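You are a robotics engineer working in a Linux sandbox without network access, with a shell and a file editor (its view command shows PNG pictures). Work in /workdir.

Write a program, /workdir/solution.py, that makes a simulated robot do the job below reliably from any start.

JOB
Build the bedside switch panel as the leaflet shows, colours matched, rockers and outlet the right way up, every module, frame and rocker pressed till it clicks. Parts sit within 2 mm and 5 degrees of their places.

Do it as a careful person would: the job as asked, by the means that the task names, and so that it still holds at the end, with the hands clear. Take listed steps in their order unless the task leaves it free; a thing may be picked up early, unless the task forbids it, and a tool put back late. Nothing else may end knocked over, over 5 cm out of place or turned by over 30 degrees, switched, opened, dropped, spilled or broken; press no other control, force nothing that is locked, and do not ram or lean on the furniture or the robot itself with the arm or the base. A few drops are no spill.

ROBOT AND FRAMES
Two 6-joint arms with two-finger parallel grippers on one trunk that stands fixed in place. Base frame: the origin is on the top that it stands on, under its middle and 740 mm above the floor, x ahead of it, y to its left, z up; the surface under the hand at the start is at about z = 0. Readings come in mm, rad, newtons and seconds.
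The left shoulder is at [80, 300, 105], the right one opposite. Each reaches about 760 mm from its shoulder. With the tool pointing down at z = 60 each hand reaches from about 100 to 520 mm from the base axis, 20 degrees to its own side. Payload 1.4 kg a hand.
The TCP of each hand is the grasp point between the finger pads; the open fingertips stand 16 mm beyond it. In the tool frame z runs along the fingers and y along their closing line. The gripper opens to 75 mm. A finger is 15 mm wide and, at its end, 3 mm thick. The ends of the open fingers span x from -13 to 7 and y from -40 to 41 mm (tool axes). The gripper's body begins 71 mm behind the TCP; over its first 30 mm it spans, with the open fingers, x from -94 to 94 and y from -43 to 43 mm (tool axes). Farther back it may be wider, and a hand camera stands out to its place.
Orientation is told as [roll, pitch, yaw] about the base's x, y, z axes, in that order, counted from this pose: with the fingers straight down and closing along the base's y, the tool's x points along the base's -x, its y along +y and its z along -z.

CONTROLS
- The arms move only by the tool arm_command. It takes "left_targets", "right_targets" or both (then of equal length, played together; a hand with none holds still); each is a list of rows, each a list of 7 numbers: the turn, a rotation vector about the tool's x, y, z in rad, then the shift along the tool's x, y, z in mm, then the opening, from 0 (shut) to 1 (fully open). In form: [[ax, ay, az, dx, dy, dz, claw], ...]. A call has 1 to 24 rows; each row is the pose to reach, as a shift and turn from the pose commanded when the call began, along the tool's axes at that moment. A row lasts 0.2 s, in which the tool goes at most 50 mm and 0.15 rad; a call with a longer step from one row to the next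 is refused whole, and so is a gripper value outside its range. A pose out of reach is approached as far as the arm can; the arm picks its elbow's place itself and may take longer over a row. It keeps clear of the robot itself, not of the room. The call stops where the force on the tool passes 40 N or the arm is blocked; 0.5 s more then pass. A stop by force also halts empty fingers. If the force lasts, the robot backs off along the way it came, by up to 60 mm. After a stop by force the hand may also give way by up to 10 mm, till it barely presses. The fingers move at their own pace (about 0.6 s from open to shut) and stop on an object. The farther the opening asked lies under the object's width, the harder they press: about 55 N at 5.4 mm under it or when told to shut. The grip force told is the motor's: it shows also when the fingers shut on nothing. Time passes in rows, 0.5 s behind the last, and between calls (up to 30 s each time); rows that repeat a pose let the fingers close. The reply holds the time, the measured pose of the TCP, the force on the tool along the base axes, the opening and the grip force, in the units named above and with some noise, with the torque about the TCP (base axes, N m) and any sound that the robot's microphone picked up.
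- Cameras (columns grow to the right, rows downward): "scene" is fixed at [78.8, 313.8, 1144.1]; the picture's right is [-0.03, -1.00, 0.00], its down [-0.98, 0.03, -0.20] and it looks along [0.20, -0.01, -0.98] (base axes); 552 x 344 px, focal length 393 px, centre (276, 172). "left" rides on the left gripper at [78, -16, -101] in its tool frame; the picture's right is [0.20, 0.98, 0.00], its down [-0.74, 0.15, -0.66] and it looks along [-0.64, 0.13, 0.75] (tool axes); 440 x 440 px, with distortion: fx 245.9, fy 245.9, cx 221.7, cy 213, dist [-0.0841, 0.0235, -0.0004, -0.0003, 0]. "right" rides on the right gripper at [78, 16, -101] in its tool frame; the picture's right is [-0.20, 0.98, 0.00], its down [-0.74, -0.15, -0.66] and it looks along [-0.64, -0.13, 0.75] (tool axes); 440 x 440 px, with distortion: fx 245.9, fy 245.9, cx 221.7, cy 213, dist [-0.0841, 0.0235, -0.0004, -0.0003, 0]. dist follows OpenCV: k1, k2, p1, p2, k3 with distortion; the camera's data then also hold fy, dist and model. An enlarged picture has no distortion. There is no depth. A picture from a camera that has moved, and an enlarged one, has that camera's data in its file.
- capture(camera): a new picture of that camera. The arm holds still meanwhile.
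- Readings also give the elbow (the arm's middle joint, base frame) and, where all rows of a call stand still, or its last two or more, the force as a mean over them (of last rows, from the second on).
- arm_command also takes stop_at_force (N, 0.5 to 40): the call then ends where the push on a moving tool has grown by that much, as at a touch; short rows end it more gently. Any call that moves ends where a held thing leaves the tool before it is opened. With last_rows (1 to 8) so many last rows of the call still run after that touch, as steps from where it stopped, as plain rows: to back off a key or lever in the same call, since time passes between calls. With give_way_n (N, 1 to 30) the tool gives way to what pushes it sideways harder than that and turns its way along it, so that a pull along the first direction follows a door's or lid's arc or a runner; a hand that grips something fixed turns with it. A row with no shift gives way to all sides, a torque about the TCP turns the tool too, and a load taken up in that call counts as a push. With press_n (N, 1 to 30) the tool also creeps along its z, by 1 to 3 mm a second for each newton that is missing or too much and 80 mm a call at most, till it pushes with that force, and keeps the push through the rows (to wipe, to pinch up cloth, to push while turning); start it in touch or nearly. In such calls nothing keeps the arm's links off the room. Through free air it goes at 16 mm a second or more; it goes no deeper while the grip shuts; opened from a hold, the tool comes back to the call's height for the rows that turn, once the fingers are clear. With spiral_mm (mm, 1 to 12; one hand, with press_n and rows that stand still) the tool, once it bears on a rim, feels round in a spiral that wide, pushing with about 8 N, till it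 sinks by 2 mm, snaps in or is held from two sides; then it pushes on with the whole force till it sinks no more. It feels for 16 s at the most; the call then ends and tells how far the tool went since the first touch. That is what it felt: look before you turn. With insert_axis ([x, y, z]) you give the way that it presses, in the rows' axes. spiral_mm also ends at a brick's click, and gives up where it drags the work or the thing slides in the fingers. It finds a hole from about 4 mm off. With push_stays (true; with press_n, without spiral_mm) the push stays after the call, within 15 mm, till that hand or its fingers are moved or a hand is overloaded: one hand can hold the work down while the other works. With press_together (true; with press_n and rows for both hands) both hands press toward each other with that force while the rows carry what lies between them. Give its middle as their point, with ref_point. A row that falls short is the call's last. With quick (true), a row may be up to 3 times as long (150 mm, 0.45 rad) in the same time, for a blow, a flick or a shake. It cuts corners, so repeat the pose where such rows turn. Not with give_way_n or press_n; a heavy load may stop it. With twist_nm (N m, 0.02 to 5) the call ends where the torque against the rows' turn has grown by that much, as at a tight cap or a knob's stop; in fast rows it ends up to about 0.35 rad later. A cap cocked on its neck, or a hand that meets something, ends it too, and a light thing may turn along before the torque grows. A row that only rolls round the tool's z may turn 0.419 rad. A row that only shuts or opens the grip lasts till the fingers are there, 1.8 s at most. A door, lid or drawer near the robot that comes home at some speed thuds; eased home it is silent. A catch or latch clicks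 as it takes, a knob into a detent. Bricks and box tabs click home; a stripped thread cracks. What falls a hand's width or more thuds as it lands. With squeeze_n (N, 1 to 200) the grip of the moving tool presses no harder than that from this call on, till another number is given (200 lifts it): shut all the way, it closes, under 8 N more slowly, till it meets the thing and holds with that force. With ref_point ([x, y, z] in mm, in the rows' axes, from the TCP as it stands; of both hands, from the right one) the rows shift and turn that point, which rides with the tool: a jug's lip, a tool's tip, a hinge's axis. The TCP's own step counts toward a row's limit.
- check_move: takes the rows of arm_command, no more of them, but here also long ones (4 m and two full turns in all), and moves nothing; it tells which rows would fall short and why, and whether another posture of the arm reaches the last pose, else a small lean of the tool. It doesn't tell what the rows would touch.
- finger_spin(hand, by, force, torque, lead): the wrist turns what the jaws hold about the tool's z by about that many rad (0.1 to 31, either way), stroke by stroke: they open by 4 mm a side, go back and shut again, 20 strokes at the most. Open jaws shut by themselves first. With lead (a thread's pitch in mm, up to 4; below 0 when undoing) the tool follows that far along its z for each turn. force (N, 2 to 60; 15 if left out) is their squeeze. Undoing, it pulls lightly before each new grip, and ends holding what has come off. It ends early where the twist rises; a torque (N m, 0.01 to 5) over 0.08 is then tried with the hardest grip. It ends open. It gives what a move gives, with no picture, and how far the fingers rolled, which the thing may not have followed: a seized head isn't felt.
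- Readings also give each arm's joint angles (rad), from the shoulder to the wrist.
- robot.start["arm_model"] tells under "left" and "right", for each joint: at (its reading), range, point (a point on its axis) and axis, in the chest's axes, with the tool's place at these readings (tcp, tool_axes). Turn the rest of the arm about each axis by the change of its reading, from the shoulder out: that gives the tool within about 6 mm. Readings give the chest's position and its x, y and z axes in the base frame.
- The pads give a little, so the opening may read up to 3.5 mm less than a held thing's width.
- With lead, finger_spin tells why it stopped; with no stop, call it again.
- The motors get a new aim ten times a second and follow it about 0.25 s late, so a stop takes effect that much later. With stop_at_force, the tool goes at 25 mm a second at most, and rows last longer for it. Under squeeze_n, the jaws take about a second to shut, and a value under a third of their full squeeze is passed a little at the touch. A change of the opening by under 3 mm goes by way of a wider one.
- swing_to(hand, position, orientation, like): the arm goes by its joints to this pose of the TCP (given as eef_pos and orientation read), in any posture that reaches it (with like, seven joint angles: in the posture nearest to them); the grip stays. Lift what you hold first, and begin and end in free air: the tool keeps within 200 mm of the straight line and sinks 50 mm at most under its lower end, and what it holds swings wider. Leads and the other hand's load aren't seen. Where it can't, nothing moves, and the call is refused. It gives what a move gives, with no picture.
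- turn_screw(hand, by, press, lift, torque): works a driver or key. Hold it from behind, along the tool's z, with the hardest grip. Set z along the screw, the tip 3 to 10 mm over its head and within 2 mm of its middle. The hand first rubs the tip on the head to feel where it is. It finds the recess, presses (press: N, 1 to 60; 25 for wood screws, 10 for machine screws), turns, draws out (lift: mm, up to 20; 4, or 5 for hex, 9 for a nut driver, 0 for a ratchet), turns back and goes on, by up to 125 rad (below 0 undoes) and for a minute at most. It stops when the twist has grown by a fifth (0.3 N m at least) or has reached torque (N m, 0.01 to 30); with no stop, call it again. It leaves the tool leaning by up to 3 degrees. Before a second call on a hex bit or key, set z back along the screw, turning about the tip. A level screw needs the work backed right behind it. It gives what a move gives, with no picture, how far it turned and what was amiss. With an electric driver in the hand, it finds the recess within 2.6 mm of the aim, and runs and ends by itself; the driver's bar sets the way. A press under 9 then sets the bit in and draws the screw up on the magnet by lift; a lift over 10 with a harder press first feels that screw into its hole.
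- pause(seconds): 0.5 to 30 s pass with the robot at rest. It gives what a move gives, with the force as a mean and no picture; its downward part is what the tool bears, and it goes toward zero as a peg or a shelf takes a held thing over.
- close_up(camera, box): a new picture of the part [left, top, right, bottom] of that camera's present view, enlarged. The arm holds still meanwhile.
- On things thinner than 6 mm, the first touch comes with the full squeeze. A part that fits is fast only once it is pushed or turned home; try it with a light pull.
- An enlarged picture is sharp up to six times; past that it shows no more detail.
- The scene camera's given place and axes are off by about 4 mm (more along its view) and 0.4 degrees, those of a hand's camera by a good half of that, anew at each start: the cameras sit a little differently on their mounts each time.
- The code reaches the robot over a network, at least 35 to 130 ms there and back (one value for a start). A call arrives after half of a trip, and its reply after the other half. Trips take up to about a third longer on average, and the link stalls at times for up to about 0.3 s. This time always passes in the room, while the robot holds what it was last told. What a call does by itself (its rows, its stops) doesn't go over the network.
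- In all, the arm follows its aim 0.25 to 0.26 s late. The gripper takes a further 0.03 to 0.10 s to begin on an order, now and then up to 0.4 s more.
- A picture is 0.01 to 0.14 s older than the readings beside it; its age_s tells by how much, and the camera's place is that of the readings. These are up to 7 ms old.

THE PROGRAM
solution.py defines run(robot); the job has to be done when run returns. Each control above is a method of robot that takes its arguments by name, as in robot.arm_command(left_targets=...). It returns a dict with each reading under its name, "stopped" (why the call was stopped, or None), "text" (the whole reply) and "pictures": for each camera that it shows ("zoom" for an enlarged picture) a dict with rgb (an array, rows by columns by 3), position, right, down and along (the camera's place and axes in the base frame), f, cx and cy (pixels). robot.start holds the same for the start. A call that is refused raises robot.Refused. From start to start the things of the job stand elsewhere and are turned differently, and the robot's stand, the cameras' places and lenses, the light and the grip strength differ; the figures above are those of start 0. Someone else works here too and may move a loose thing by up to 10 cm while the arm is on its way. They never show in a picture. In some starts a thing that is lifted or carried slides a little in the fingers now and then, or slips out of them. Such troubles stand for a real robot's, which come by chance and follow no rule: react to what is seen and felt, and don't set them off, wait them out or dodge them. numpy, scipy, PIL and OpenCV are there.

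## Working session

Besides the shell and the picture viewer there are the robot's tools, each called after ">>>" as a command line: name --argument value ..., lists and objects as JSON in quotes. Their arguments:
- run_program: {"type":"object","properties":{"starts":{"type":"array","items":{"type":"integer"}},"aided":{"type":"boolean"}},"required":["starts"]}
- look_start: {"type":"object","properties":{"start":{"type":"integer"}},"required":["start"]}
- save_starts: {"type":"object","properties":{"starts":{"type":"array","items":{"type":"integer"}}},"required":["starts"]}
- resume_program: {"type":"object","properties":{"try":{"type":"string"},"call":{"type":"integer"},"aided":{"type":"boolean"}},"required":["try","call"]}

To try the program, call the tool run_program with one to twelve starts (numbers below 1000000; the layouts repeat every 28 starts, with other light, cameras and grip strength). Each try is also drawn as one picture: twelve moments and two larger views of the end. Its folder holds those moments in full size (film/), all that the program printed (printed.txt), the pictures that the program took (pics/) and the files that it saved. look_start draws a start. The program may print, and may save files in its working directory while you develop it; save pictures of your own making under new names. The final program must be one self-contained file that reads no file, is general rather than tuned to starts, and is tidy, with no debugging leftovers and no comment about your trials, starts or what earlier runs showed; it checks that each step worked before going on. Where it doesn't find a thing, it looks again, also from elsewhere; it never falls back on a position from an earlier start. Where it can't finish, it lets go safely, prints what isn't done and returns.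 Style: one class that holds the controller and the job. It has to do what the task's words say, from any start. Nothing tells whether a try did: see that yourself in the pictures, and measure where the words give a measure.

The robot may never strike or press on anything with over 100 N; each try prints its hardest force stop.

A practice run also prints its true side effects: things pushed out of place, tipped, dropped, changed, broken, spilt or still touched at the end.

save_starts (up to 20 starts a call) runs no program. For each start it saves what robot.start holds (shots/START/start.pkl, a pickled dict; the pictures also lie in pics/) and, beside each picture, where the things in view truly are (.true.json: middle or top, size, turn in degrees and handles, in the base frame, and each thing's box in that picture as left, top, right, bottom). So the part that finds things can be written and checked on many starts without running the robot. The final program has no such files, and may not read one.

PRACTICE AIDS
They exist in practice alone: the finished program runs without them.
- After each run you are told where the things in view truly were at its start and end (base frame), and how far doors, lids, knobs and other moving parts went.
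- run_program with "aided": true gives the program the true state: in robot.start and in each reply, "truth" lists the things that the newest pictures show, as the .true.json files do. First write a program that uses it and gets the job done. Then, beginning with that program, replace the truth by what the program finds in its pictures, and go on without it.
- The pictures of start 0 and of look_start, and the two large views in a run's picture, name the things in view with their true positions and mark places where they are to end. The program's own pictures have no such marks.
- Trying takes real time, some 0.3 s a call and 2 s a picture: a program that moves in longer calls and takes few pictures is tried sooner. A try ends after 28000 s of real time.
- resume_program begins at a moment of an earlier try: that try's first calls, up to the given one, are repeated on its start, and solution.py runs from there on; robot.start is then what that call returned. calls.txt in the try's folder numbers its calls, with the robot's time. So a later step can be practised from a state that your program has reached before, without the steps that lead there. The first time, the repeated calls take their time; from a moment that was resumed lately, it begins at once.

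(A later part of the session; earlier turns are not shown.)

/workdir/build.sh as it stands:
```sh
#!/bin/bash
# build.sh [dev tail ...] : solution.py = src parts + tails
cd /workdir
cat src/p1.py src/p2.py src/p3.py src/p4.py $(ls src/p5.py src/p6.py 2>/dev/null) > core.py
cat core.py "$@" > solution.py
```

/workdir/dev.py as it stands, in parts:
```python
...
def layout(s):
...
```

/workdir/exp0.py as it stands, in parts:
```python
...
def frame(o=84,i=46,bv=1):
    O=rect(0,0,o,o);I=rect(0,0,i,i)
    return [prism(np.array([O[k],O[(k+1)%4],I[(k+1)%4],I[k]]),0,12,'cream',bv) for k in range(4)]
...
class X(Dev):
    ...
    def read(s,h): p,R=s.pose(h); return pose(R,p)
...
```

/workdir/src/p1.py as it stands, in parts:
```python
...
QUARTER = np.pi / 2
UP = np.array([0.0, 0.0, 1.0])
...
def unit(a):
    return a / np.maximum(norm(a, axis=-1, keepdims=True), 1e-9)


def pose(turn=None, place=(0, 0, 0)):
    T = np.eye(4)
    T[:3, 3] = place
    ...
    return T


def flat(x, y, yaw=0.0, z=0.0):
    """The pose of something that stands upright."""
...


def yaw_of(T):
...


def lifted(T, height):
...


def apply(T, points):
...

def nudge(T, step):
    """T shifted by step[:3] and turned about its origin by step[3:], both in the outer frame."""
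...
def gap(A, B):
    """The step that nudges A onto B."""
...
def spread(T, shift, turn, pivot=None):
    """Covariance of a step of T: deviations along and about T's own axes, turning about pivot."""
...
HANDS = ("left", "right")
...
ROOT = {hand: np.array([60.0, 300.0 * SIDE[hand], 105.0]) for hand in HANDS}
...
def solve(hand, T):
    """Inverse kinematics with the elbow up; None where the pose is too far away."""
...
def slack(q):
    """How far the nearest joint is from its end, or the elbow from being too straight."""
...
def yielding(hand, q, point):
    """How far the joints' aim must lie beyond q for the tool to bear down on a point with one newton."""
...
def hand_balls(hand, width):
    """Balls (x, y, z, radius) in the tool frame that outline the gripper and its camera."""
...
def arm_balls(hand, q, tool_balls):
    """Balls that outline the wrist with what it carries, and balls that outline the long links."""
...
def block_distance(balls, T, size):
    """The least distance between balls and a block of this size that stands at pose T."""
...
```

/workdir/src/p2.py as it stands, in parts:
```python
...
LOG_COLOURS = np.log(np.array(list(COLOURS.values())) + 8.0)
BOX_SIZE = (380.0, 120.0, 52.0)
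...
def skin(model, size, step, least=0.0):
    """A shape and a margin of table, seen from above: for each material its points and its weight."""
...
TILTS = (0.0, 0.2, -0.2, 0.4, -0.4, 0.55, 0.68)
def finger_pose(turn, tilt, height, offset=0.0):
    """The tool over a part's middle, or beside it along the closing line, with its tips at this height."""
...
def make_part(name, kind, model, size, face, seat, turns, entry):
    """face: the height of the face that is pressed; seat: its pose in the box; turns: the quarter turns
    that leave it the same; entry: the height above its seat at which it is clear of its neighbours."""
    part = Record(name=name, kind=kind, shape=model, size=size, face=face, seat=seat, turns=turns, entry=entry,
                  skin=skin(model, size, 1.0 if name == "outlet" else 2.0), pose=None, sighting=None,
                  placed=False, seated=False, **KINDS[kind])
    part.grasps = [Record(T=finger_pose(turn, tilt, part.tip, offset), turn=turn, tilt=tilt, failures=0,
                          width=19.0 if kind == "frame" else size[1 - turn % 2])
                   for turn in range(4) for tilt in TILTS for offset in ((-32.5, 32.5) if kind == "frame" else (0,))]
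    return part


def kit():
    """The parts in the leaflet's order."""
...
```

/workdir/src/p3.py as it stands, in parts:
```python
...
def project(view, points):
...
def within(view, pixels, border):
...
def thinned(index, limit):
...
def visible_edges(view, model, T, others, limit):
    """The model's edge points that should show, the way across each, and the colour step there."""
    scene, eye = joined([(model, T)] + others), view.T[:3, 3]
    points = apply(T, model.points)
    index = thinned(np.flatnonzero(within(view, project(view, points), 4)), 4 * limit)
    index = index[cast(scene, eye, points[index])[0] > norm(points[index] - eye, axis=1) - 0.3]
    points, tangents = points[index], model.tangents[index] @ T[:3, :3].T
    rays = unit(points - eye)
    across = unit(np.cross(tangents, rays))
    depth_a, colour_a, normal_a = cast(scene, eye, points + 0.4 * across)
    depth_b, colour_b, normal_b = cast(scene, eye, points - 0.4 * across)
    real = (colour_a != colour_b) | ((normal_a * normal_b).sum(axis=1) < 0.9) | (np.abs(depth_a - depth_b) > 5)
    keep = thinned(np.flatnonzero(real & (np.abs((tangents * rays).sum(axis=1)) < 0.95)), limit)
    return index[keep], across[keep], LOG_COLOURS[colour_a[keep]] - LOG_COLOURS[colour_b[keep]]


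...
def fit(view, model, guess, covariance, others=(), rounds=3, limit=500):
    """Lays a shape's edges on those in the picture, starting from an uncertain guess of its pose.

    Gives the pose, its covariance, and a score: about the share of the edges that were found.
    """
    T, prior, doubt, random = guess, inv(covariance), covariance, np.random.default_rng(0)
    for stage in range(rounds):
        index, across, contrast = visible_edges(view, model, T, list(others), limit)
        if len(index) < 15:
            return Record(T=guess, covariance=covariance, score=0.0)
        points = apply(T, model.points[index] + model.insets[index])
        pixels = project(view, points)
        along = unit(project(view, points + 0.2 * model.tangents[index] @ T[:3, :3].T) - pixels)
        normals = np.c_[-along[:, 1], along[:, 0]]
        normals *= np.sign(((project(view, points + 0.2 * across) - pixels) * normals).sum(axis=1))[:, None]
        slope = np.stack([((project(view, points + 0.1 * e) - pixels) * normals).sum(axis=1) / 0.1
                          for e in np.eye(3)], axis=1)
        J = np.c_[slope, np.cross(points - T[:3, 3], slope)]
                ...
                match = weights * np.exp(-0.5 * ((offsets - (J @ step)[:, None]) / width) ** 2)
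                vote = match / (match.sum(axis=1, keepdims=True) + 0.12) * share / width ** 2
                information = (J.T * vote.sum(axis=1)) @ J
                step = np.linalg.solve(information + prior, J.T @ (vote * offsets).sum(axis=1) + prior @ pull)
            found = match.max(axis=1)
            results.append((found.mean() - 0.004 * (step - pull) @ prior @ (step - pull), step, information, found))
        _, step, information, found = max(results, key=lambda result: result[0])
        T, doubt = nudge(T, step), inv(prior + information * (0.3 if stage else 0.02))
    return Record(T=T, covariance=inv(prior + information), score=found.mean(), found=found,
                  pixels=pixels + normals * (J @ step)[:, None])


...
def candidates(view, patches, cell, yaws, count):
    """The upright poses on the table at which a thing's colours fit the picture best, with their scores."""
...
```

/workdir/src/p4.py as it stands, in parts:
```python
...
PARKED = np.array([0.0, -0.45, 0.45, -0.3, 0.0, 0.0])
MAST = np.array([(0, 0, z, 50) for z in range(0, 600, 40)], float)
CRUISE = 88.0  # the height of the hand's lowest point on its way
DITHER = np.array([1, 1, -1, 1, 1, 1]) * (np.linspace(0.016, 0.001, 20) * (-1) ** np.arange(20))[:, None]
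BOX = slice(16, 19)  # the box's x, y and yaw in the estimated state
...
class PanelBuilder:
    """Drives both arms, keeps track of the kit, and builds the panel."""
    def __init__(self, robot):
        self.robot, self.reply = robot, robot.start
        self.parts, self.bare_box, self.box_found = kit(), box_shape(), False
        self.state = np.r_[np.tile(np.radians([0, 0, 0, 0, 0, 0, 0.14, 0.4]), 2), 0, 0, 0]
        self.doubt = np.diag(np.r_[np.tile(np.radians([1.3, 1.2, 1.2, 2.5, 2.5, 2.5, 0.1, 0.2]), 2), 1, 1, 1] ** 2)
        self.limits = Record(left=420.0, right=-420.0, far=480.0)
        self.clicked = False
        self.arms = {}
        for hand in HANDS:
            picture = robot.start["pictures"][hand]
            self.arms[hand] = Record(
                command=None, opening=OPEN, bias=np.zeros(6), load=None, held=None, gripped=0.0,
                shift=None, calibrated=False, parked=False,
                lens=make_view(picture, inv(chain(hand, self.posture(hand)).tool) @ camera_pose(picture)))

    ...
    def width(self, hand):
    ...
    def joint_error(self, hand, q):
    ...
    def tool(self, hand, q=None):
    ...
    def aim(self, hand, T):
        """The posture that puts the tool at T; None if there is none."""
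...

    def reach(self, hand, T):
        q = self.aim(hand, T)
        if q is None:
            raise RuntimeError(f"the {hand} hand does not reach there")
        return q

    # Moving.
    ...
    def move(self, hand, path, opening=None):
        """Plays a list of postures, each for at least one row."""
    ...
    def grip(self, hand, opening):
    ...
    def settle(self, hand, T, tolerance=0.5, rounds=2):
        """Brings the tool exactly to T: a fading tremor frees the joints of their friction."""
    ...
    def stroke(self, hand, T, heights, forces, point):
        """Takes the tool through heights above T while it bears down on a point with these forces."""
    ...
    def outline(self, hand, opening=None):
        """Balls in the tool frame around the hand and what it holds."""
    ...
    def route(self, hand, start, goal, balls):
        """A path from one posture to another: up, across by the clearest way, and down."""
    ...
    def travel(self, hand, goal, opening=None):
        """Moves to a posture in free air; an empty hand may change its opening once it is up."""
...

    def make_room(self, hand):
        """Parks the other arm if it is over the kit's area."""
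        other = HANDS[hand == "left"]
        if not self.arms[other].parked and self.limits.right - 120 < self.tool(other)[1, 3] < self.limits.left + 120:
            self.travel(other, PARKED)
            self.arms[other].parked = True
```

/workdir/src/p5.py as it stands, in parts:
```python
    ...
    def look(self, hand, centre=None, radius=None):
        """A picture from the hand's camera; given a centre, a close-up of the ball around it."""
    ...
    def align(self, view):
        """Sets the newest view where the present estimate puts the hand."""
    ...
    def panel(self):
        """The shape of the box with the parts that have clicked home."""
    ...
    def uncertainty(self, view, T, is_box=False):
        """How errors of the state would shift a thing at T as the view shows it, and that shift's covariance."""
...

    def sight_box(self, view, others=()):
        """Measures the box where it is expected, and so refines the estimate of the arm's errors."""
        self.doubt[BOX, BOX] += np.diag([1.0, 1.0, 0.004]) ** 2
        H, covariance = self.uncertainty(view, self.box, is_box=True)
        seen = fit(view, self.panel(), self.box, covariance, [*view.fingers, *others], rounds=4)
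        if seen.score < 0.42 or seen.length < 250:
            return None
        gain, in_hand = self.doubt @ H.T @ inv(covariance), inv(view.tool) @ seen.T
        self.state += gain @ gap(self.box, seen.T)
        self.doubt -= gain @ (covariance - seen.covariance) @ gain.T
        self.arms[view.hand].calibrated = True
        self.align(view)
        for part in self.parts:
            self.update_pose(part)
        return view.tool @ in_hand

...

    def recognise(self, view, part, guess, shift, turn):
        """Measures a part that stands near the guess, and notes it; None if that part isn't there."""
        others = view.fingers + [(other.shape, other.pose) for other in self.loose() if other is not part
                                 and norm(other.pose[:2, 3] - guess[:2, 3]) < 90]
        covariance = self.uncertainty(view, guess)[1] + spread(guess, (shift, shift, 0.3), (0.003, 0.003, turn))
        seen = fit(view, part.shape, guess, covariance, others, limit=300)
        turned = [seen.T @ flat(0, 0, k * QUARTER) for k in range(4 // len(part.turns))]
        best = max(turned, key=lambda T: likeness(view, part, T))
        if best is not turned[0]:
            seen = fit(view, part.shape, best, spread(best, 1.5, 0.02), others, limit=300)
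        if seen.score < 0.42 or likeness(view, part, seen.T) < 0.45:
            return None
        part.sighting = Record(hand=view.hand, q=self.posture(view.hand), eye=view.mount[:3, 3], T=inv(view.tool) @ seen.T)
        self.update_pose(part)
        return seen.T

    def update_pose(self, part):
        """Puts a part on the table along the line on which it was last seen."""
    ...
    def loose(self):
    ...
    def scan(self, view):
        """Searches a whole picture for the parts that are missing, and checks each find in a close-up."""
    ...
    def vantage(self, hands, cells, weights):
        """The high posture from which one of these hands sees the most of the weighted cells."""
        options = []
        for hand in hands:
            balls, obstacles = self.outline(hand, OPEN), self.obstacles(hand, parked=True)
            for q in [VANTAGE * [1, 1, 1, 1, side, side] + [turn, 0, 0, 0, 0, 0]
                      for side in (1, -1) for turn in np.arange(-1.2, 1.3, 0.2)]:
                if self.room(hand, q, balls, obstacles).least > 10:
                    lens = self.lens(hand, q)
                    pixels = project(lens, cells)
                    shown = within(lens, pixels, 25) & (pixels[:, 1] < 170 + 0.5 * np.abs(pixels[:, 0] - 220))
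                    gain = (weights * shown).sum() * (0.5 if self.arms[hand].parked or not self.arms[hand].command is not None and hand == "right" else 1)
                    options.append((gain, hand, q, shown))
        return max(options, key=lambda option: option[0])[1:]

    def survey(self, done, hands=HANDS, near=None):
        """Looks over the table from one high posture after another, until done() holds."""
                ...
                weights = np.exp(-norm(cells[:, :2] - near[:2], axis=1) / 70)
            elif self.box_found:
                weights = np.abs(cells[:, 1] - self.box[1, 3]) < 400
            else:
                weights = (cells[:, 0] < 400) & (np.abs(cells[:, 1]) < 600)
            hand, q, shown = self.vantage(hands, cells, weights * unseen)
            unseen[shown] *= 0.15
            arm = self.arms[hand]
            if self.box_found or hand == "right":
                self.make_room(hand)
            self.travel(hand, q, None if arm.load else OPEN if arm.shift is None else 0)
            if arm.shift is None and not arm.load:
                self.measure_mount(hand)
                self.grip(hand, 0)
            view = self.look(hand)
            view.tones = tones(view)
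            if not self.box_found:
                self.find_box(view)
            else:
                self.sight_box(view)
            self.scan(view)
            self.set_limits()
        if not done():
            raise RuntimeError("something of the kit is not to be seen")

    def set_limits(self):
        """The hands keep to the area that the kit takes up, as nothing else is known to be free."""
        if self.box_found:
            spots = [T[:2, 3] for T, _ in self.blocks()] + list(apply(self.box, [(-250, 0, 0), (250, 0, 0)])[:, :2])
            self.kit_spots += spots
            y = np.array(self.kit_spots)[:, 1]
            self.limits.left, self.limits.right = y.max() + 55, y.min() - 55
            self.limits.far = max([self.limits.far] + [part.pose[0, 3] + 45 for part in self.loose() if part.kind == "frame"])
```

```bash
cd /workdir && python3 - <<'E'
s=open('src/p3.py').read()
s=s.replace('''    """The model's edge points that should show, the way across each, and the colour step there."""
''','''    """The model's edge points that should show, the way across each, the colour step there, their length."""
''').replace('''    index = thinned(np.flatnonzero(within(view, project(view, points), 4)), 4 * limit)
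''','''    inside = np.flatnonzero(within(view, project(view, points), 4))
    index = thinned(inside, 4 * limit)
    spacing = len(inside) / max(len(index), 1)
''').replace('''    keep = thinned(np.flatnonzero(real & (np.abs((tangents * rays).sum(axis=1)) < 0.95)), limit)
    return index[keep], across[keep], LOG_COLOURS[colour_a[keep]] - LOG_COLOURS[colour_b[keep]]
''','''    real &= np.abs((tangents * rays).sum(axis=1)) < 0.95
    keep = thinned(np.flatnonzero(real), limit)
    return index[keep], across[keep], LOG_COLOURS[colour_a[keep]] - LOG_COLOURS[colour_b[keep]], real.sum() * spacing
''').replace("index, across, contrast = visible_edges","index, across, contrast, length = visible_edges").replace("covariance=covariance, score=0.0)","covariance=covariance, score=0.0, length=0.0)").replace("score=found.mean(), found=found,","score=found.mean(), length=length, found=found,")
open('src/p3.py','w').write(s)
s=open('src/p5.py').read()
a=s.index('    def sight_box('); b=s.index('    def recognise(')
s=s[:a]+'''    def learn(self, view, seen):
        """Refines the estimate of the box and of the arm's errors from a fit; gives the box as seen."""
        H, covariance = self.uncertainty(view, self.box, is_box=True)
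        gain, in_hand = self.doubt @ H.T @ inv(covariance + seen.covariance), inv(view.tool) @ seen.T
        self.state += gain @ gap(self.box, seen.T)
        self.doubt -= gain @ H @ self.doubt
        self.arms[view.hand].calibrated = True
        self.align(view)
        for part in self.parts:
            self.update_pose(part)
        return view.tool @ in_hand

    def sight_box(self, view, others=()):
        """Measures the box where it is expected; None if it doesn't show there."""
        self.doubt[BOX, BOX] += np.diag([1.0, 1.0, 0.004]) ** 2
        covariance = self.uncertainty(view, self.box, is_box=True)[1]
        seen = fit(view, self.panel(), self.box, covariance, [*view.fingers, *others], rounds=4)
        return self.learn(view, seen) if seen.score > 0.42 and seen.length > 250 else None

    def find_box(self, view):
        """Searches a whole picture for the box."""
        model, guesses = self.panel(), candidates(view, skin(self.bare_box, BOX_SIZE, 3.0, 0.05), 6, np.arange(-np.pi, 0, 0.09), 3)
        fits = [fit(view, model, T, spread(T, (18, 6, 6), (0.03, 0.03, 0.05)), view.fingers, rounds=4, limit=300)
                for _, guess in guesses for T in (guess, guess @ flat(0, 0, np.pi))]
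        fits = [seen for seen in fits if seen.score > 0.45 and seen.length > 700]
        if fits:
            best = max(fits, key=lambda seen: seen.score)
            self.state[BOX] = *best.T[:2, 3], yaw_of(best.T)
            self.doubt[BOX, :] = self.doubt[:, BOX] = 0
            self.doubt[BOX, BOX] = np.diag([100, 100, 0.3]) ** 2
            self.box_found = True
            self.learn(view, best)

'''+s[b:]
s=s.replace('''(0.5 if self.arms[hand].parked or not self.arms[hand].command is not None and hand == "right" else 1)''','''(1.0 if hand == self.active else 0.5)''')
a=s.index('    def set_limits(')
s=s[:a]+'''    def set_limits(self):
        """The hands keep to the area that the kit takes up, as nothing else is known to be free."""
        y = [part.pose[1, 3] for part in self.loose()] + [self.box[1, 3] - 250, self.box[1, 3] + 250]
        x = [part.pose[0, 3] for part in self.loose() if part.kind == "frame"] + [self.box[0, 3] + 150]
        self.limits = Record(left=max(y) + 55, right=min(y) - 55, far=max(x) + 48)
'''
s=s.replace('''            self.scan(view)
            self.set_limits()
''','''            self.scan(view)
            if self.box_found and not self.begun:
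                self.set_limits()
''').replace('''            if self.box_found or hand == "right":
                self.make_room(hand)
''','''            self.make_room(hand)
''')
open('src/p5.py','w').write(s)
s=open('src/p4.py').read()
s=s.replace('''        self.clicked = False
''','''        self.active, self.begun, self.clicked = "left", False, False
''',1)
a=s.index('    def make_room(')
s=s[:a]+'''    def make_room(self, hand):
        """Hands the work to this arm, and parks the other if it has worked or is over the kit."""
        other = HANDS[hand == "left"]
        over = self.box_found and self.limits.right - 120 < self.tool(other)[1, 3] < self.limits.left + 120
        if not self.arms[other].parked and (over or other == self.active):
            self.travel(other, PARKED)
            self.arms[other].parked = True
        self.active = hand
'''
open('src/p4.py','w').write(s)
E
cat > src/p6.py <<'E'

    # Choosing grasps and places.

    def effort(self, hand, T, rise, balls, obstacles, blocks=(), force=0.0):
        """How awkward it is to work at T and up to a rise above it; infinite where it can't be done."""
        if slack(solve(hand, T)) < -0.1:
            return np.inf
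        low, high = self.aim(hand, T), self.aim(hand, lifted(T, rise))
        if low is None or high is None:
            return np.inf
        tight = min(slack(low), slack(high), slack(low + force * yielding(hand, low, T[:3, 3])) + 0.05)
        room = self.room(hand, low, balls, obstacles, blocks)
        if tight < 0.045 or room.things < 1.5:
            return np.inf
        lean = np.arccos(min(-T[2, 2], 1))
        return 3 * lean + 8 * max(0, 0.15 - tight) + 0.2 * max(0, 12 - room.things) + 0.3 * max(0, -room.edge)

    def seating(self, hand, part, grasp, held, obstacles):
        """The least effort to seat a part that is held so, and the pose in the box that it takes then."""
        options = [(np.inf, None)]
        for turn in part.turns:
            square = part.size[0] == 45
            if (square or (turn + grasp.turn) % 2 == 0) and abs(grasp.tilt) < 0.6:
                goal = part.seat @ flat(0, 0, turn * QUARTER)
                effort = self.effort(hand, self.box @ goal @ inv(held), part.entry + 10,
                                     hand_balls(hand, grasp.width), obstacles, force=22)
                options.append((effort + 3 * abs(grasp.tilt), goal))
        return min(options, key=lambda option: option[0])

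    def ways(self, part):
        """Each hand and grasp for a part, with the effort that is left once it is held so."""
        ways = []
        for hand in HANDS:
            obstacles = self.obstacles(hand, parked=True)
            ways += [Record(hand=hand, grasp=grasp, obstacles=obstacles, balls=hand_balls(hand, grasp.width + 20),
                            toll=1.5 * grasp.failures + 0.7 * (hand != self.active),
                            rest=self.seating(hand, part, grasp, inv(grasp.T), obstacles)[0]) for grasp in part.grasps]
        by_regrasp = min(way.rest + way.toll for way in ways) + REGRASP
        if by_regrasp == np.inf:
            raise RuntimeError(f"no hand reaches the place of the {part.name}")
        for way in ways:
            way.rest = min(way.rest, by_regrasp) + way.toll
        return sorted(ways, key=lambda way: way.rest), by_regrasp

    def best_way(self, ways, T, blocks, best=(np.inf, None)):
        """The way to pick up a part at T that leaves the least effort in all."""
        blocks = [(P, size) for P, size in blocks if norm(P[:2, 3] - T[:2, 3]) < 130 + size[0] / 2]
        for way in ways:
            if way.rest < best[0]:
                effort = way.rest + self.effort(way.hand, T @ way.grasp.T, HOVER, way.balls, way.obstacles, blocks)
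                best = min(best, (effort, way), key=lambda option: option[0])
        return best

    def free_spot(self, hand, part, ways):
        """A pose on the table at which to put the held part down for a better grasp."""
        arm, blocks, obstacles = self.arms[hand], self.blocks(but=part), self.obstacles(hand, parked=True)
        balls, seat = hand_balls(hand, arm.grasp.width + 16), (self.box @ part.seat)[:2, 3]
        radius = np.hypot(*part.size[:2]) / 2 + 22
        spots = [(x, y) for x in np.arange(135, self.limits.far - radius, 35)
                 for y in np.arange(self.limits.right + 55, self.limits.left - 55, 35)
                 if min(block_distance(np.array([(x, y, 5, radius)]), T, size) for T, size in blocks) > 0]
        spots.sort(key=lambda spot: abs(norm(spot - ROOT[hand][:2]) - 330) + abs(norm(spot - ROOT[ways[0].hand][:2]) - 330)
                   + 0.3 * norm(spot - seat))
        best = (np.inf, None)
        for count, (x, y) in enumerate(spots):
            if best[0] < ways[0].rest + 0.15 * count + 0.3:
                break
            for yaw in np.arange(0, 2 * np.pi, np.pi / 8):
                T = flat(x, y, yaw)
                effort = self.effort(hand, T @ inv(arm.held), HOVER, balls, obstacles, blocks)
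                if effort < best[0] - ways[0].rest:
                    margin = 0.5 * abs(self.aim(hand, T @ inv(arm.held))[5]) / 2
                    onward, way = self.best_way(ways, T, blocks, (best[0] - effort - margin, None))
                    best = (effort + margin + onward, T) if way else best
        if best[1] is None:
            raise RuntimeError(f"there is no free spot for the {part.name}")
        return best[1]

    # The steps of the job.

    def take(self, part):
        """Picks a part up from the table, unless it turns out to stand otherwise than was thought."""
        way = self.best_way(self.ways(part)[0], part.pose, self.blocks(but=part))[1]
        if way is None:
            raise RuntimeError(f"there is no grasp for the {part.name}")
        hand, grasp, arm, expected = way.hand, way.grasp, self.arms[way.hand], part.pose
        if not arm.calibrated:
            return self.survey(lambda: arm.calibrated, [hand], self.box[:3, 3])
        self.make_room(hand)
        grasp.failures += 1
        self.travel(hand, self.reach(hand, lifted(expected @ grasp.T, HOVER)), grasp.width + 20)
        view = self.look(hand, apply(expected, part.face * UP), part.size[1] / 2 + 40)
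        seen = self.recognise(view, part, expected, 4, 0.08) 
        if seen is None:
            grasp.failures -= 1
            return self.lose(part, expected[:3, 3])
        change = gap(expected, part.pose)
        if norm(change[:2]) > 15 or abs(change[5]) > 0.25:
            grasp.failures -= 1
            return None
        T = seen @ grasp.T
        self.settle(hand, lifted(T, 14), tolerance=1.5)
        self.stroke(hand, T, np.linspace(12, 0, 7), 0.8, T[:3, 3])
        if gap(T, self.tool(hand))[2] > 4:
            raise RuntimeError(f"the fingers met something at the {part.name}")
        self.grip(hand, 0)
        if abs(self.width(hand) - grasp.width + 1.4) > 3:
            self.grip(hand, grasp.width + 20)
            raise RuntimeError(f"the fingers missed the {part.name}")
        arm.load, arm.grasp, arm.held = part, grasp, inv(self.tool(hand)) @ seen
        grasp.failures -= 1
        part.last_seen, part.pose, part.sighting = part.pose[:3, 3], None, None

    def lose(self, part, near):
        part.last_seen, part.pose, part.sighting = near, None, None

    def sight_load(self, hand, others):
        """Measures how the held part sits in the fingers; gives the close-up."""
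        arm = self.arms[hand]
        view = self.look(hand, (self.tool(hand) @ arm.held)[:3, 3], 60 + 0.4 * arm.load.size[1])
        T = view.tool @ arm.held
        for doubt in (1, 3):
            covariance = spread(pose(view.tool[:3, :3], T[:3, 3]), (2 * doubt, 1, 2 * doubt), (0.02, 0.05 * doubt, 0.02), view.tool[:3, 3])
            seen = fit(view, arm.load.shape, T, covariance, view.fingers + others, limit=300)
            if seen.score > 0.42:
                arm.held = inv(view.tool) @ seen.T
                return view
        raise RuntimeError(f"the {arm.load.name} doesn't show in the hand")

    def put_down(self, hand, spot):
        """Sets the held part on the table."""
        arm = self.arms[hand]
        part = arm.load
        self.travel(hand, self.reach(hand, lifted(spot @ inv(arm.held), HOVER)))
        self.sight_load(hand, [])
        T = spot @ inv(arm.held)
        self.stroke(hand, T, np.linspace(HOVER - 3, -2, 10), np.linspace(0, 3, 10), spot[:3, 3])
        T = self.tool(hand)
        if (T @ arm.held)[2, 3] > 7:
            raise RuntimeError(f"the spot for the {part.name} is not free")
        self.stroke(hand, T, [0], 0.5, spot[:3, 3])
        self.let_go(hand, 16)
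        part.pose = flat(*(T @ arm.held)[:2, 3], yaw_of(T @ arm.held))

    def let_go(self, hand, wider):
        self.arms[hand].load = None
        self.grip(hand, self.arms[hand].grasp.width + wider)

    def line_up(self, hand, goal, box):
        """Brings the held part just over its place, by close-ups of both; gives the box as seen from there."""
        arm = self.arms[hand]
        for attempt in range(5):
            self.settle(hand, lifted(box @ goal @ inv(arm.held), arm.load.entry + 5))
            view = self.sight_load(hand, [(self.panel(), box)])
            held = view.tool @ arm.held
            seen = fit(view, self.panel(), box, spread(box, 2, 0.01, held[:3, 3]), view.fingers + [(arm.load.shape, held)])
            if seen.score < 0.42:
                raise RuntimeError("the box is not where it was")
            box, miss = seen.T, gap(seen.T @ goal, held)
            if norm(miss[:2]) < 0.5 + 0.1 * attempt and norm(miss[3:]) < 0.03:
                break
        return box

    def insert(self, hand, goal):
        """Lowers the held part into its place, presses it in as far as the grip allows, and lets go."""
        arm = self.arms[hand]
        part = arm.load
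        self.travel(hand, self.reach(hand, lifted(self.box @ goal @ inv(arm.held), part.entry + 16), lean=True))
        view = self.sight_load(hand, [(self.panel(), self.box)])
        box = self.sight_box(view, [(part.shape, view.tool @ arm.held)])
        if box is None:
            self.box_found = False
            return
        for _ in range(3):
            box = self.line_up(hand, goal, box)
            T, centre = box @ goal @ inv(arm.held), (box @ goal)[:3, 3]
            lowest = max(part.rim - 6, part.rest - 1)
            heights = np.r_[np.arange(part.entry + 4, lowest, -1.1), lowest, lowest]
            self.stroke(hand, T, heights, np.r_[np.full(len(heights) - 2, 0.5), 1.5, 3], centre)
            if part.kind == "rocker" or gap(T, self.tool(hand))[2] < part.rim - 2.5:
                break
            self.stroke(hand, T, [part.rim, part.entry + 5], 0, centre)
        else:
            raise RuntimeError(f"the {part.name} doesn't go in")
        self.clicked = False
        if part.kind == "module":
            self.stroke(hand, T, np.r_[np.linspace(lowest, part.rest, 5), np.linspace(part.rest, 0, 8)],
                        np.r_[np.full(5, 3), np.linspace(4, 24, 8)], centre)
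        depth = gap(T, self.tool(hand))[2]
        self.stroke(hand, T, [max(depth, 0)] * 3, [8, 3, 1] if part.kind == "module" else 1, centre)
        self.let_go(hand, 7)
        part.placed, part.seated, part.box = True, self.clicked and depth < 3, (hand, box)
        self.stroke(hand, T, [6, 12, 18], 0, centre)

    def press(self, part):
        """Presses on a part that lies in its place till it clicks."""
        hand, box = part.box
        seat, now, obstacles = box @ part.seat, self.tool(hand), self.obstacles(hand)
        turns = range(4) if part.size[0] > 40 else (0, 2)
        poses = [seat @ finger_pose(turn, tilt, part.face) for turn in turns for tilt in TILTS]
        T = min(poses, key=lambda T: 3 * norm(gap(now, T)[3:]) + self.effort(hand, T, 16, hand_balls(hand, part.span), obstacles, force=25))
        if norm(gap(now, T)[3:]) > 0.45:
            self.travel(hand, self.reach(hand, lifted(T, 16)), part.span)
        self.move(hand, [self.reach(hand, lifted(T, 16))], part.span)
        for force in (22, 30):
            self.settle(hand, lifted(T, 14), tolerance=2)
            self.stroke(hand, T, np.r_[np.linspace(12, 3, 5), np.linspace(3, 0, 6)], np.r_[np.zeros(5), np.linspace(3, force, 6)], seat[:3, 3])
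            depth = gap(T, self.tool(hand))[2]
            self.stroke(hand, T, [0, 0, 0, 8, 16], [force / 2, force / 5, 0, 0, 0], seat[:3, 3])
            if self.clicked:
                part.seated = True
                return
        raise RuntimeError(f"the {part.name} doesn't click")

    def advance(self, part):
        """Takes the next step toward seating a part."""
        hand, arm = self.active, self.arms[self.active]
        if arm.load and self.width(hand) < arm.grasp.width - 6:
            arm.load = None
            self.lose(part, self.tool(hand)[:3, 3])
        if not self.box_found:
            self.survey(lambda: self.box_found, [hand] if arm.load else HANDS, self.box[:3, 3])
        elif part.placed:
            self.press(part)
        elif arm.load:
            ways, by_regrasp = self.ways(part)
            effort, goal = self.seating(hand, part, arm.grasp, arm.held, self.obstacles(hand))
            if effort < by_regrasp + 1:
                self.insert(hand, goal)
            else:
                self.put_down(hand, self.free_spot(hand, part, ways))
        elif part.pose is None:
            self.survey(lambda: part.pose is not None, near=part.last_seen)
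        else:
            self.take(part)

    def build(self):
        self.survey(lambda: self.box_found and len(self.loose()) == len(self.parts))
        self.begun = True
        for part in self.parts:
            if part.kind == "frame":
                self.choose_frame(part)
            for _ in range(16):
                try:
                    self.advance(part)
                except (RuntimeError, self.robot.Refused) as trouble:
                    print(f"{part.name}: {trouble}")
                if part.seated:
                    break
            else:
                return

    def choose_frame(self, part):
        """Frames are alike: this gang gets the loose one that lies farthest toward its end of the box."""
        frames = [other for other in self.loose() if other.kind == "frame"]
        if frames:
            other = min(frames, key=lambda frame: (inv(self.box) @ frame.pose)[0, 3])
            (part.pose, part.sighting), (other.pose, other.sighting) = (other.pose, other.sighting), (part.pose, part.sighting)

    def finish(self):
        """Lets go of what is held, withdraws, and tells what is left undone."""
        self.travel(self.active, PARKED)
        undone = [part.name for part in self.parts if not part.seated]
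        print("Not done: " + ", ".join(undone) if undone else "The panel is built.")


def run(robot):
    builder = PanelBuilder(robot)
    try:
        builder.build()
    except (RuntimeError, robot.Refused) as trouble:
        print(trouble)
    builder.finish()
E
python3 - <<'E'
s=open('/workdir/src/p4.py').read()
s=s.replace('''CRUISE = 88.0''','''HOVER = 24.0  # the height over its grasp from which a part is looked at
REGRASP = 4.0  # the effort of putting a part down and taking it up again
CRUISE = 88.0''').replace("load=None, held=None, gripped=0.0,","load=None, grasp=None, held=None,")
s=s.replace('''    def reach(self, hand, T):
        q = self.aim(hand, T)
        if q is None:
            raise RuntimeError(f"the {hand} hand does not reach there")
        return q
''','''    def reach(self, hand, T, lean=False):
        """As aim, but it must succeed; if need be and allowed, the tool leans outward a little."""
        axis = np.cross(unit((T[:3, 3] - ROOT[hand]) * [1, 1, 0]), UP)
        for angle in (0, 0.03, 0.06, 0.1) if lean else (0,):
            q = self.aim(hand, nudge(T, np.r_[0, 0, 0, angle * axis]))
            if q is not None:
                return q
        raise RuntimeError(f"the {hand} hand does not reach there")
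''')
open('/workdir/src/p4.py','w').write(s)
s=open('/workdir/src/p2.py').read()
s=s.replace("pose=None, sighting=None,","pose=None, sighting=None, last_seen=None,")
open('/workdir/src/p2.py','w').write(s)
E
./build.sh; cat > t4.py <<'E'
"""planner study on true layouts"""
from dev import *
def true_clear(b,h,q,balls,y0):
    w,l=arm_balls(h,q,balls); x,y,z,r=np.r_[w,l[-1:]].T
    wall=(y0+460-y-r).min()
    dy=np.maximum(np.maximum(y0-205-y,y-y0-235),0); dx=(535+.44*z-x)*.915
    leaf=(np.where(z>295+r,999,np.where(dy>0,np.hypot(dy,np.maximum(dx,0)),dx))-r).min()
    bot=block_distance(np.c_[x,y,z,r],flat(345,y0-495),(200,50,130))
    return np.array([wall,leaf,bot])
for s in [int(a) for a in sys.argv[1:]] or range(28):
    t=time.time(); L=layout(s); b=PanelBuilder(Record(start=pickle.load(open(f'shots/{s}/start.pkl','rb'))))
    b.state[BOX]=*L['box'][:2,3],yaw_of(L['box']); b.box_found=True; y0=min((0,50,100,300,400),key=lambda y:abs(y-L['box'][1,3]))
    rng=np.random.default_rng(s); b.state[:6]=rng.normal(0,np.radians([1,1,1,2,2,2])); b.state[8:14]=rng.normal(0,np.radians([1,1,1,2,2,2]))
    for p in b.parts: p.pose=L.get(p.name)
    b.set_limits(); out=[]; worst=np.full(3,999.); Q={h:PARKED for h in HANDS}
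    b.posture=lambda h:Q[h]; b.reply=dict(b.reply)
    def go(h,T,balls):
        global worst
        Q[HANDS[h=='left']]=PARKED; b.active=h; q=b.reach(h,T,True); path=[Q[h]]+b.route(h,Q[h],q,balls); Q[h]=q
        for u,v in zip(path,path[1:]):
            for m in np.linspace(u,v,5): worst=np.minimum(worst,true_clear(b,h,m+b.joint_error(h,m),balls,y0))
    def at(h,T,balls):
        global worst
        worst=np.minimum(worst,true_clear(b,h,solve(h,T),balls,y0))
    for p in b.parts:
        if p.pose is None: continue
        txt=p.name[:2]+p.kind[0]+':'
        try:
          for k in range(4):
            ways,re=b.ways(p); c,w=b.best_way(ways,p.pose,b.blocks(p))
            if w is None: txt+='NOGRASP'; break
            h=w.hand; a=b.arms[h]; go(h,lifted(p.pose@w.grasp.T,HOVER),w.balls); at(h,p.pose@w.grasp.T,w.balls); a.load,a.grasp,a.held=p,w.grasp,inv(w.grasp.T); p.pose=None
            txt+=h[0].upper()+('%d'%round(w.grasp.tilt*10) if w.grasp.tilt else '')
            e,goal=b.seating(h,p,a.grasp,a.held,b.obstacles(h,True)); balls=b.outline(h,a.grasp.width)
            if e<re+1:
                go(h,lifted(b.box@goal@inv(a.held),p.entry+16),balls); a.load=None; txt+='(%.0f)'%c if c>6 else ''; break
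            T=b.free_spot(h,p,ways); go(h,lifted(T@inv(a.held),HOVER),balls); at(h,T@inv(a.held),balls); p.pose=T; a.load=None; txt+='>'
        except RuntimeError as e: txt+=' ERR '+str(e); b.arms['left'].load=b.arms['right'].load=None
        out.append(txt)
    print(s,y0,' '.join(o for o in out if not o.endswith(':L') and not o.endswith(':R')),'| clear',worst.round(),'%.0fs'%(time.time()-t),flush=True)
E
export OMP_NUM_THREADS=1; (python3 t4.py $(seq 0 13) > v/a.txt 2>&1 & python3 t4.py $(seq 14 27) > v/b.txt 2>&1; wait); cat v/a.txt v/b.txt
```

```text
0 300 grm:L7>L oum:L2 rer:L2 blr:L-4>L grr:R-4>L | clear [21. 20. 14.] 10s
1 300 grm:L7>L blm:L6 rer:L6 grr:L-2 | clear [10. 33. 72.] 9s
2 300 grm:L7>L blm:L-2 oum:L6 rer:R-2>L | clear [54. 10. 12.] 12s
3 400 grm:NOGRASP oum:L6>L rer:L>L grr:L>L blr:R>L grr:L>L | clear [45. 19. 20.] 10s
4 300 grm:L-2>L blm:L4 blr:R>L grr:L6(13) | clear [52. 24. 21.] 9s
5 300 grm:NOGRASP yem:L7>L rer:L>L blr:L-4 grr:L4 | clear [23. 21. 73.] 8s
6 100 blm:L-4 oum:L-2 rer:R-2>L grr:L>L blr:R>L yer:R2 | clear [56. 24. 41.] 8s
7 300 grm:NOGRASP blm:L4 yem:L2 grm:L2 oum:L6>L rer:L-4 blr:R>L grr:L6 | clear [39. 22. 12.] 7s
8 0 oum:L>R rer:R4 grr:R>L grr:R6 | clear [13. 38. 91.] 6s
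9 300 grm:L-4 blm:L7>L yem:L2 rer:L-4>L grr:L-2 grr:L2 | clear [28. 46. 93.] 7s
10 100 grm:L4 yem:L>L rer:R4>L grr:L2 blr:R>L yer:R4 grr:R2 | clear [46. 40. 36.] 11s
11 300 blm:L-2 oum:L6>L rer:L6>L grr:L2 | clear [27. 22. 62.] 8s
12 100 grm:L4 yem:L-4 rer:R>L blr:R>L yer:R>L grr:R2 | clear [24. 35. 39.] 8s
13 100 grm:L-2 blm:L4 yem:L-4 oum:L>L rer:R>L grr:R>L yer:R4 grr:R7>R | clear [24.  5. 48.] 8s
14 50 grm:L-2>L oum:L2 frf:L2 rer:R-2>L yer:R>L grr:R2 | clear [33. 19. 75.] 10s
15 300 grm:L-4>L blm:L2 yem:L-2 yer:R-2>L | clear [43. 62. 18.] 9s
16 300 grm:L6>L blm:L2 oum:L6 rer:L-2 grr:L2 | clear [35. 25. 59.] 9s
17 0 yem:L-4>L oum:L-2>R rer:R>L grr:R2 blr:R>R yer:R>R | clear [46. 24. 87.] 11s
18 300 grm:L7>L yem:L4 oum:L-2 rer:R>L grr:L-2 blr:R>L grr:L7>L | clear [50. 18. 17.] 11s
19 0 blm:L7>L yem:L4 oum:L>R rer:R-4>L blr:R>L yer:R>L grr:R(8) | clear [17. 36. 95.] 9s
20 100 grm:L4 blm:L6(30) oum:L2 rer:R>L yer:R>L grr:R6 | clear [ 89. -29.  40.] 7s
21 300 grm:L6>L blm:L2 rer:L-4 blr:L-4 grr:L2 | clear [21. 26. 79.] 6s
22 0 grm:L7>L yem:NOGRASP oum:L>R rer:R4 grr:R-2>L blr:R-4>L yer:R>L | clear [20. 10. 74.] 8s
23 300 grm:L7>L blm:L2 yem:L2 oum:L-4>L blr:L-4 grr:L6>L | clear [49. 22. 84.] 10s
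24 300 grm:L7>L yem:L2 oum:L6 rer:R-2>L grr:L-2 yer:L2 grr:L2 | clear [25. 21. 15.] 11s
25 300 grm:L7>L blm:L4 yem:L2 oum:L4 rer:L6>L blr:L2 grr:L-4 | clear [ 26.  23. 113.] 7s
26 100 grm:L6(17) yem:L4 oum:L-4>L rer:R>L grr:L-2>L yer:L2 grr:R>L | clear [ 26. -15.  37.] 8s
27 0 grm:L6>L yem:L-2>L grm:L2 oum:L>R rer:R>L grr:R-2>L blr:R2 yer:R2 | clear [57. 13. 70.] 8s
```

```bash
cd /workdir; export OMP_NUM_THREADS=1; python3 - <<'E'
from dev import *
for s,n in ((3,'green module'),(5,'green module'),(7,'green module'),(22,'yellow module'),(20,'blue module'),(26,'green module'),(4,'grey rocker'),(19,'grey rocker'),(13,'grey rocker')):
    L=layout(s); b=PanelBuilder(Record(start=pickle.load(open(f'shots/{s}/start.pkl','rb'))))
    b.state[BOX]=*L['box'][:2,3],yaw_of(L['box']); b.box_found=True
    for p in b.parts: p.pose=L.get(p.name)
    b.set_limits(); p=[p for p in b.parts if p.name==n][0]; h='right' if s in(19,13) else 'left'
    d=p.pose[:2,3]-ROOT[h][:2]
    print(s,n,p.pose[:2,3],'r',norm(d).round(),'yaw rel',np.degrees(yaw_of(p.pose)-np.arctan2(d[1],d[0])).round(),b.limits,[(o.name,o.pose[:2,3]) for o in b.loose() if o is not p and norm(o.pose[:2,3]-p.pose[:2,3])<130])
    for g in p.grasps:
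        T=p.pose@g.T; q=solve(h,T); q2=solve(h,lifted(T,24))
        if slack(q)>-.1:
            r=b.room(h,q,hand_balls(h,g.width+20),b.obstacles(h,True),b.blocks(p))
            print('   ',g.turn,g.tilt,q,'slack %.2f %.2f things %.0f edge %.0f'%(slack(q),slack(q2),r.things,r.edge))
E
```

```text
3 green module [493. 748.] r 623.0 yaw rel -162.0 namespace(left=np.float64(817.0), right=np.float64(-29.0), far=np.float64(522.0)) []
    2 0.68 [ 0.76  1.1  -0.99 -0.76  0.22  0.28] slack 0.14 -1.00 things 37 edge 8
5 green module [580. 633.] r 617.0 yaw rel 41.0 namespace(left=np.float64(739.0), right=np.float64(-108.0), far=np.float64(524.0)) []
7 green module [547. 676.] r 615.0 yaw rel 50.0 namespace(left=np.float64(731.0), right=np.float64(-84.0), far=np.float64(513.0)) [('blue module', array([479., 569.]))]
22 yellow module [145. 326.] r 89.0 yaw rel -72.0 namespace(left=np.float64(441.0), right=np.float64(-393.0), far=np.float64(529.0)) []
    0 0.0 [-0.09 -0.65  1.02 -0.38 -0.   -0.87] slack 0.34 0.24 things -26 edge 33
    0 0.2 [ 0.21 -0.78  1.04 -0.33 -0.18 -1.16] slack 0.30 0.21 things -32 edge 15
    0 -0.2 [-0.29 -0.44  0.98 -0.38  0.12 -0.66] slack 0.35 0.23 things -17 edge 53
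    0 0.4 [ 0.62 -0.79  1.04 -0.25 -0.4  -1.58] slack 0.21 0.12 things -33 edge 1
    0 -0.4 [-0.41 -0.22  0.93 -0.37  0.2  -0.51] slack 0.33 0.22 things -6 edge 76
    0 0.55 [ 0.93 -0.69  1.04 -0.16 -0.52 -1.94] slack 0.12 0.03 things -29 edge -11
    1 0.0 [ 0.4  -0.54  0.98 -0.44 -0.    0.21] slack 0.40 0.30 things -17 edge 26
    1 0.2 [ 0.32 -0.8   1.05 -0.44  0.06  0.28] slack 0.40 0.31 things -13 edge 34
    1 -0.2 [ 0.44 -0.29  0.89 -0.4  -0.03  0.16] slack 0.37 0.26 things -13 edge 10
    1 0.4 [ 0.16 -1.07  1.11 -0.4   0.17  0.42] slack 0.37 0.30 things -15 edge 44
    1 -0.4 [ 0.47 -0.06  0.8  -0.35 -0.05  0.13] slack 0.32 0.21 things -8 edge -7
    1 0.55 [-0.14 -1.23  1.14 -0.33  0.37  0.67] slack 0.30 0.24 things -19 edge 53
    1 0.68 [-0.71 -1.21  1.15 -0.14  0.65  1.25] slack 0.10 0.05 things -19 edge -49
    2 0.0 [ 0.81 -0.78  1.06 -0.28 -0.    1.37] slack 0.25 0.15 things -34 edge 1
    2 0.2 [ 0.39 -0.76  1.03 -0.23  0.19  1.8 ] slack 0.19 0.10 things -34 edge 20
    2 -0.2 [ 1.16 -0.66  1.07 -0.31 -0.17  1.01] slack 0.27 0.17 things -28 edge -38
    2 -0.4 [ 1.39 -0.45  1.07 -0.33 -0.28  0.75] slack 0.30 0.18 things -23 edge -66
    3 -0.2 [-0.76 -1.15  1.16 -0.05  0.2  -1.77] slack 0.02 -0.05 things -41 edge -53
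    3 -0.4 [-1.72 -0.94  1.23 -0.    0.29 -0.77] slack -0.03 -0.13 things -52 edge -93
20 blue module [575. 361.] r 519.0 yaw rel -7.0 namespace(left=np.float64(466.0), right=np.float64(-323.0), far=np.float64(485.0)) []
    0 0.4 [ 0.12  0.8  -0.53 -0.67 -0.05 -0.11] slack 0.60 0.50 things 58 edge -102
    0 0.55 [ 0.13  0.64 -0.21 -0.97 -0.07 -0.11] slack 0.92 0.84 things 41 edge -85
    0 0.68 [ 0.14  0.54  0.01 -1.22 -0.09 -0.11] slack 1.14 1.08 things 28 edge -82
26 green module [557. 350.] r 500.0 yaw rel 160.0 namespace(left=np.float64(537.0), right=np.float64(-282.0), far=np.float64(520.0)) [('blue module', array([450., 377.])), ('frame 1', array([472., 289.]))]
    1 0.0 [ 0.01  0.95 -0.81 -0.15 -0.   -1.83] slack 0.11 -0.02 things 37 edge -51
    1 -0.2 [-0.06  0.88 -0.63 -0.29  0.2  -1.76] slack 0.25 0.15 things 35 edge -51
    1 -0.4 [-0.12  0.85 -0.51 -0.4   0.4  -1.7 ] slack 0.35 0.27 things 32 edge -50
    2 0.2 [ 0.09  1.02 -0.95 -0.25 -0.07 -0.33] slack 0.18 -0.17 things 36 edge -82
    2 0.4 [ 0.12  0.72 -0.4  -0.7  -0.14 -0.34] slack 0.66 0.57 things 37 edge -59
    2 0.55 [ 0.14  0.58 -0.13 -0.97 -0.2  -0.33] slack 0.94 0.85 things 32 edge -42
    2 0.68 [ 0.16  0.49  0.07 -1.2  -0.25 -0.32] slack 1.16 1.08 things 16 edge -38
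    3 0.2 [ 0.12  1.06 -1.05 -0.09  0.19  1.2 ] slack 0.06 -1.00 things 37 edge -56
    3 0.4 [ 0.05  0.92 -0.77 -0.27  0.38  1.26] slack 0.24 0.11 things 37 edge -49
    3 0.55 [-0.01  0.86 -0.64 -0.37  0.53  1.29] slack 0.33 0.23 things 37 edge -49
    3 0.68 [-0.05  0.83 -0.56 -0.43  0.67  1.33] slack 0.40 0.30 things 37 edge -49
4 grey rocker [515.  31.] r 529.0 yaw rel -79.0 namespace(left=np.float64(716.0), right=np.float64(-101.0), far=np.float64(505.0)) [('frame 4', array([457., 142.])), ('red rocker', array([446.,  58.]))]
    1 0.4 [-0.54  0.86 -0.56 -0.7   0.08  0.18] slack 0.57 0.48 things 35 edge -44
    1 0.55 [-0.56  0.7  -0.23 -1.01  0.11  0.18] slack 0.90 0.83 things 33 edge -28
    1 0.68 [-0.57  0.6  -0.01 -1.26  0.14  0.17] slack 1.12 1.06 things 23 edge -22
19 grey rocker [ 495. -297.] r 435.0 yaw rel -59.0 namespace(left=np.float64(439.0), right=np.float64(-379.0), far=np.float64(503.0)) [('yellow rocker', array([ 386., -255.]))]
    0 0.0 [-0.08  0.8  -0.44 -0.36 -0.   -0.95] slack 0.32 0.23 things 79 edge -58
    0 0.2 [-0.01  0.67 -0.24 -0.53 -0.17 -1.01] slack 0.49 0.41 things 75 edge -43
    0 -0.2 [-0.14  0.97 -0.7  -0.14  0.16 -0.88] slack 0.11 0.01 things 80 edge -70
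    0 0.4 [ 0.07  0.57 -0.08 -0.68 -0.35 -1.06] slack 0.65 0.56 things 53 edge -29
    0 0.55 [ 0.12  0.52  0.03 -0.79 -0.5  -1.09] slack 0.75 0.67 things 34 edge -20
    0 0.68 [ 0.17  0.49  0.11 -0.88 -0.63 -1.11] slack 0.85 0.76 things 16 edge -20
    1 0.0 [ 0.05  0.87 -0.57 -0.3  -0.    0.49] slack 0.26 0.17 things 54 edge -70
    1 0.2 [ 0.02  0.66 -0.23 -0.61  0.1   0.52] slack 0.57 0.48 things 60 edge -51
    1 0.4 [-0.03  0.49  0.05 -0.89  0.21  0.53] slack 0.85 0.77 things 58 edge -30
    1 0.55 [-0.07  0.4   0.24 -1.1   0.3   0.53] slack 1.06 0.97 things 39 edge -15
    1 0.68 [-0.1   0.33  0.38 -1.29  0.39  0.53] slack 1.10 1.15 things 22 edge -10
    2 0.0 [ 0.1   0.6  -0.11 -0.49 -0.    2.01] slack 0.05 0.05 things 51 edge -23
    2 0.2 [ 0.02  0.7  -0.29 -0.3   0.17  2.1 ] slack -0.04 -0.04 things 68 edge -40
    2 -0.2 [ 0.18  0.54  0.03 -0.64 -0.19  1.94] slack 0.12 0.12 things 34 edge -23
    2 -0.4 [ 0.25  0.52  0.14 -0.78 -0.38  1.88] slack 0.18 0.18 things 15 edge -22
13 grey rocker [ 554. -148.] r 517.0 yaw rel 94.0 namespace(left=np.float64(532.0), right=np.float64(-321.0), far=np.float64(488.0)) []
    3 0.4 [ 0.29  0.8  -0.44 -0.76  0.03  0.07] slack 0.69 0.61 things 49 edge -101
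    3 0.55 [ 0.29  0.65 -0.14 -1.05  0.04  0.06] slack 0.99 0.92 things 45 edge -84
    3 0.68 [ 0.29  0.55  0.07 -1.3   0.05  0.06] slack 1.20 1.15 things 40 edge -79
```

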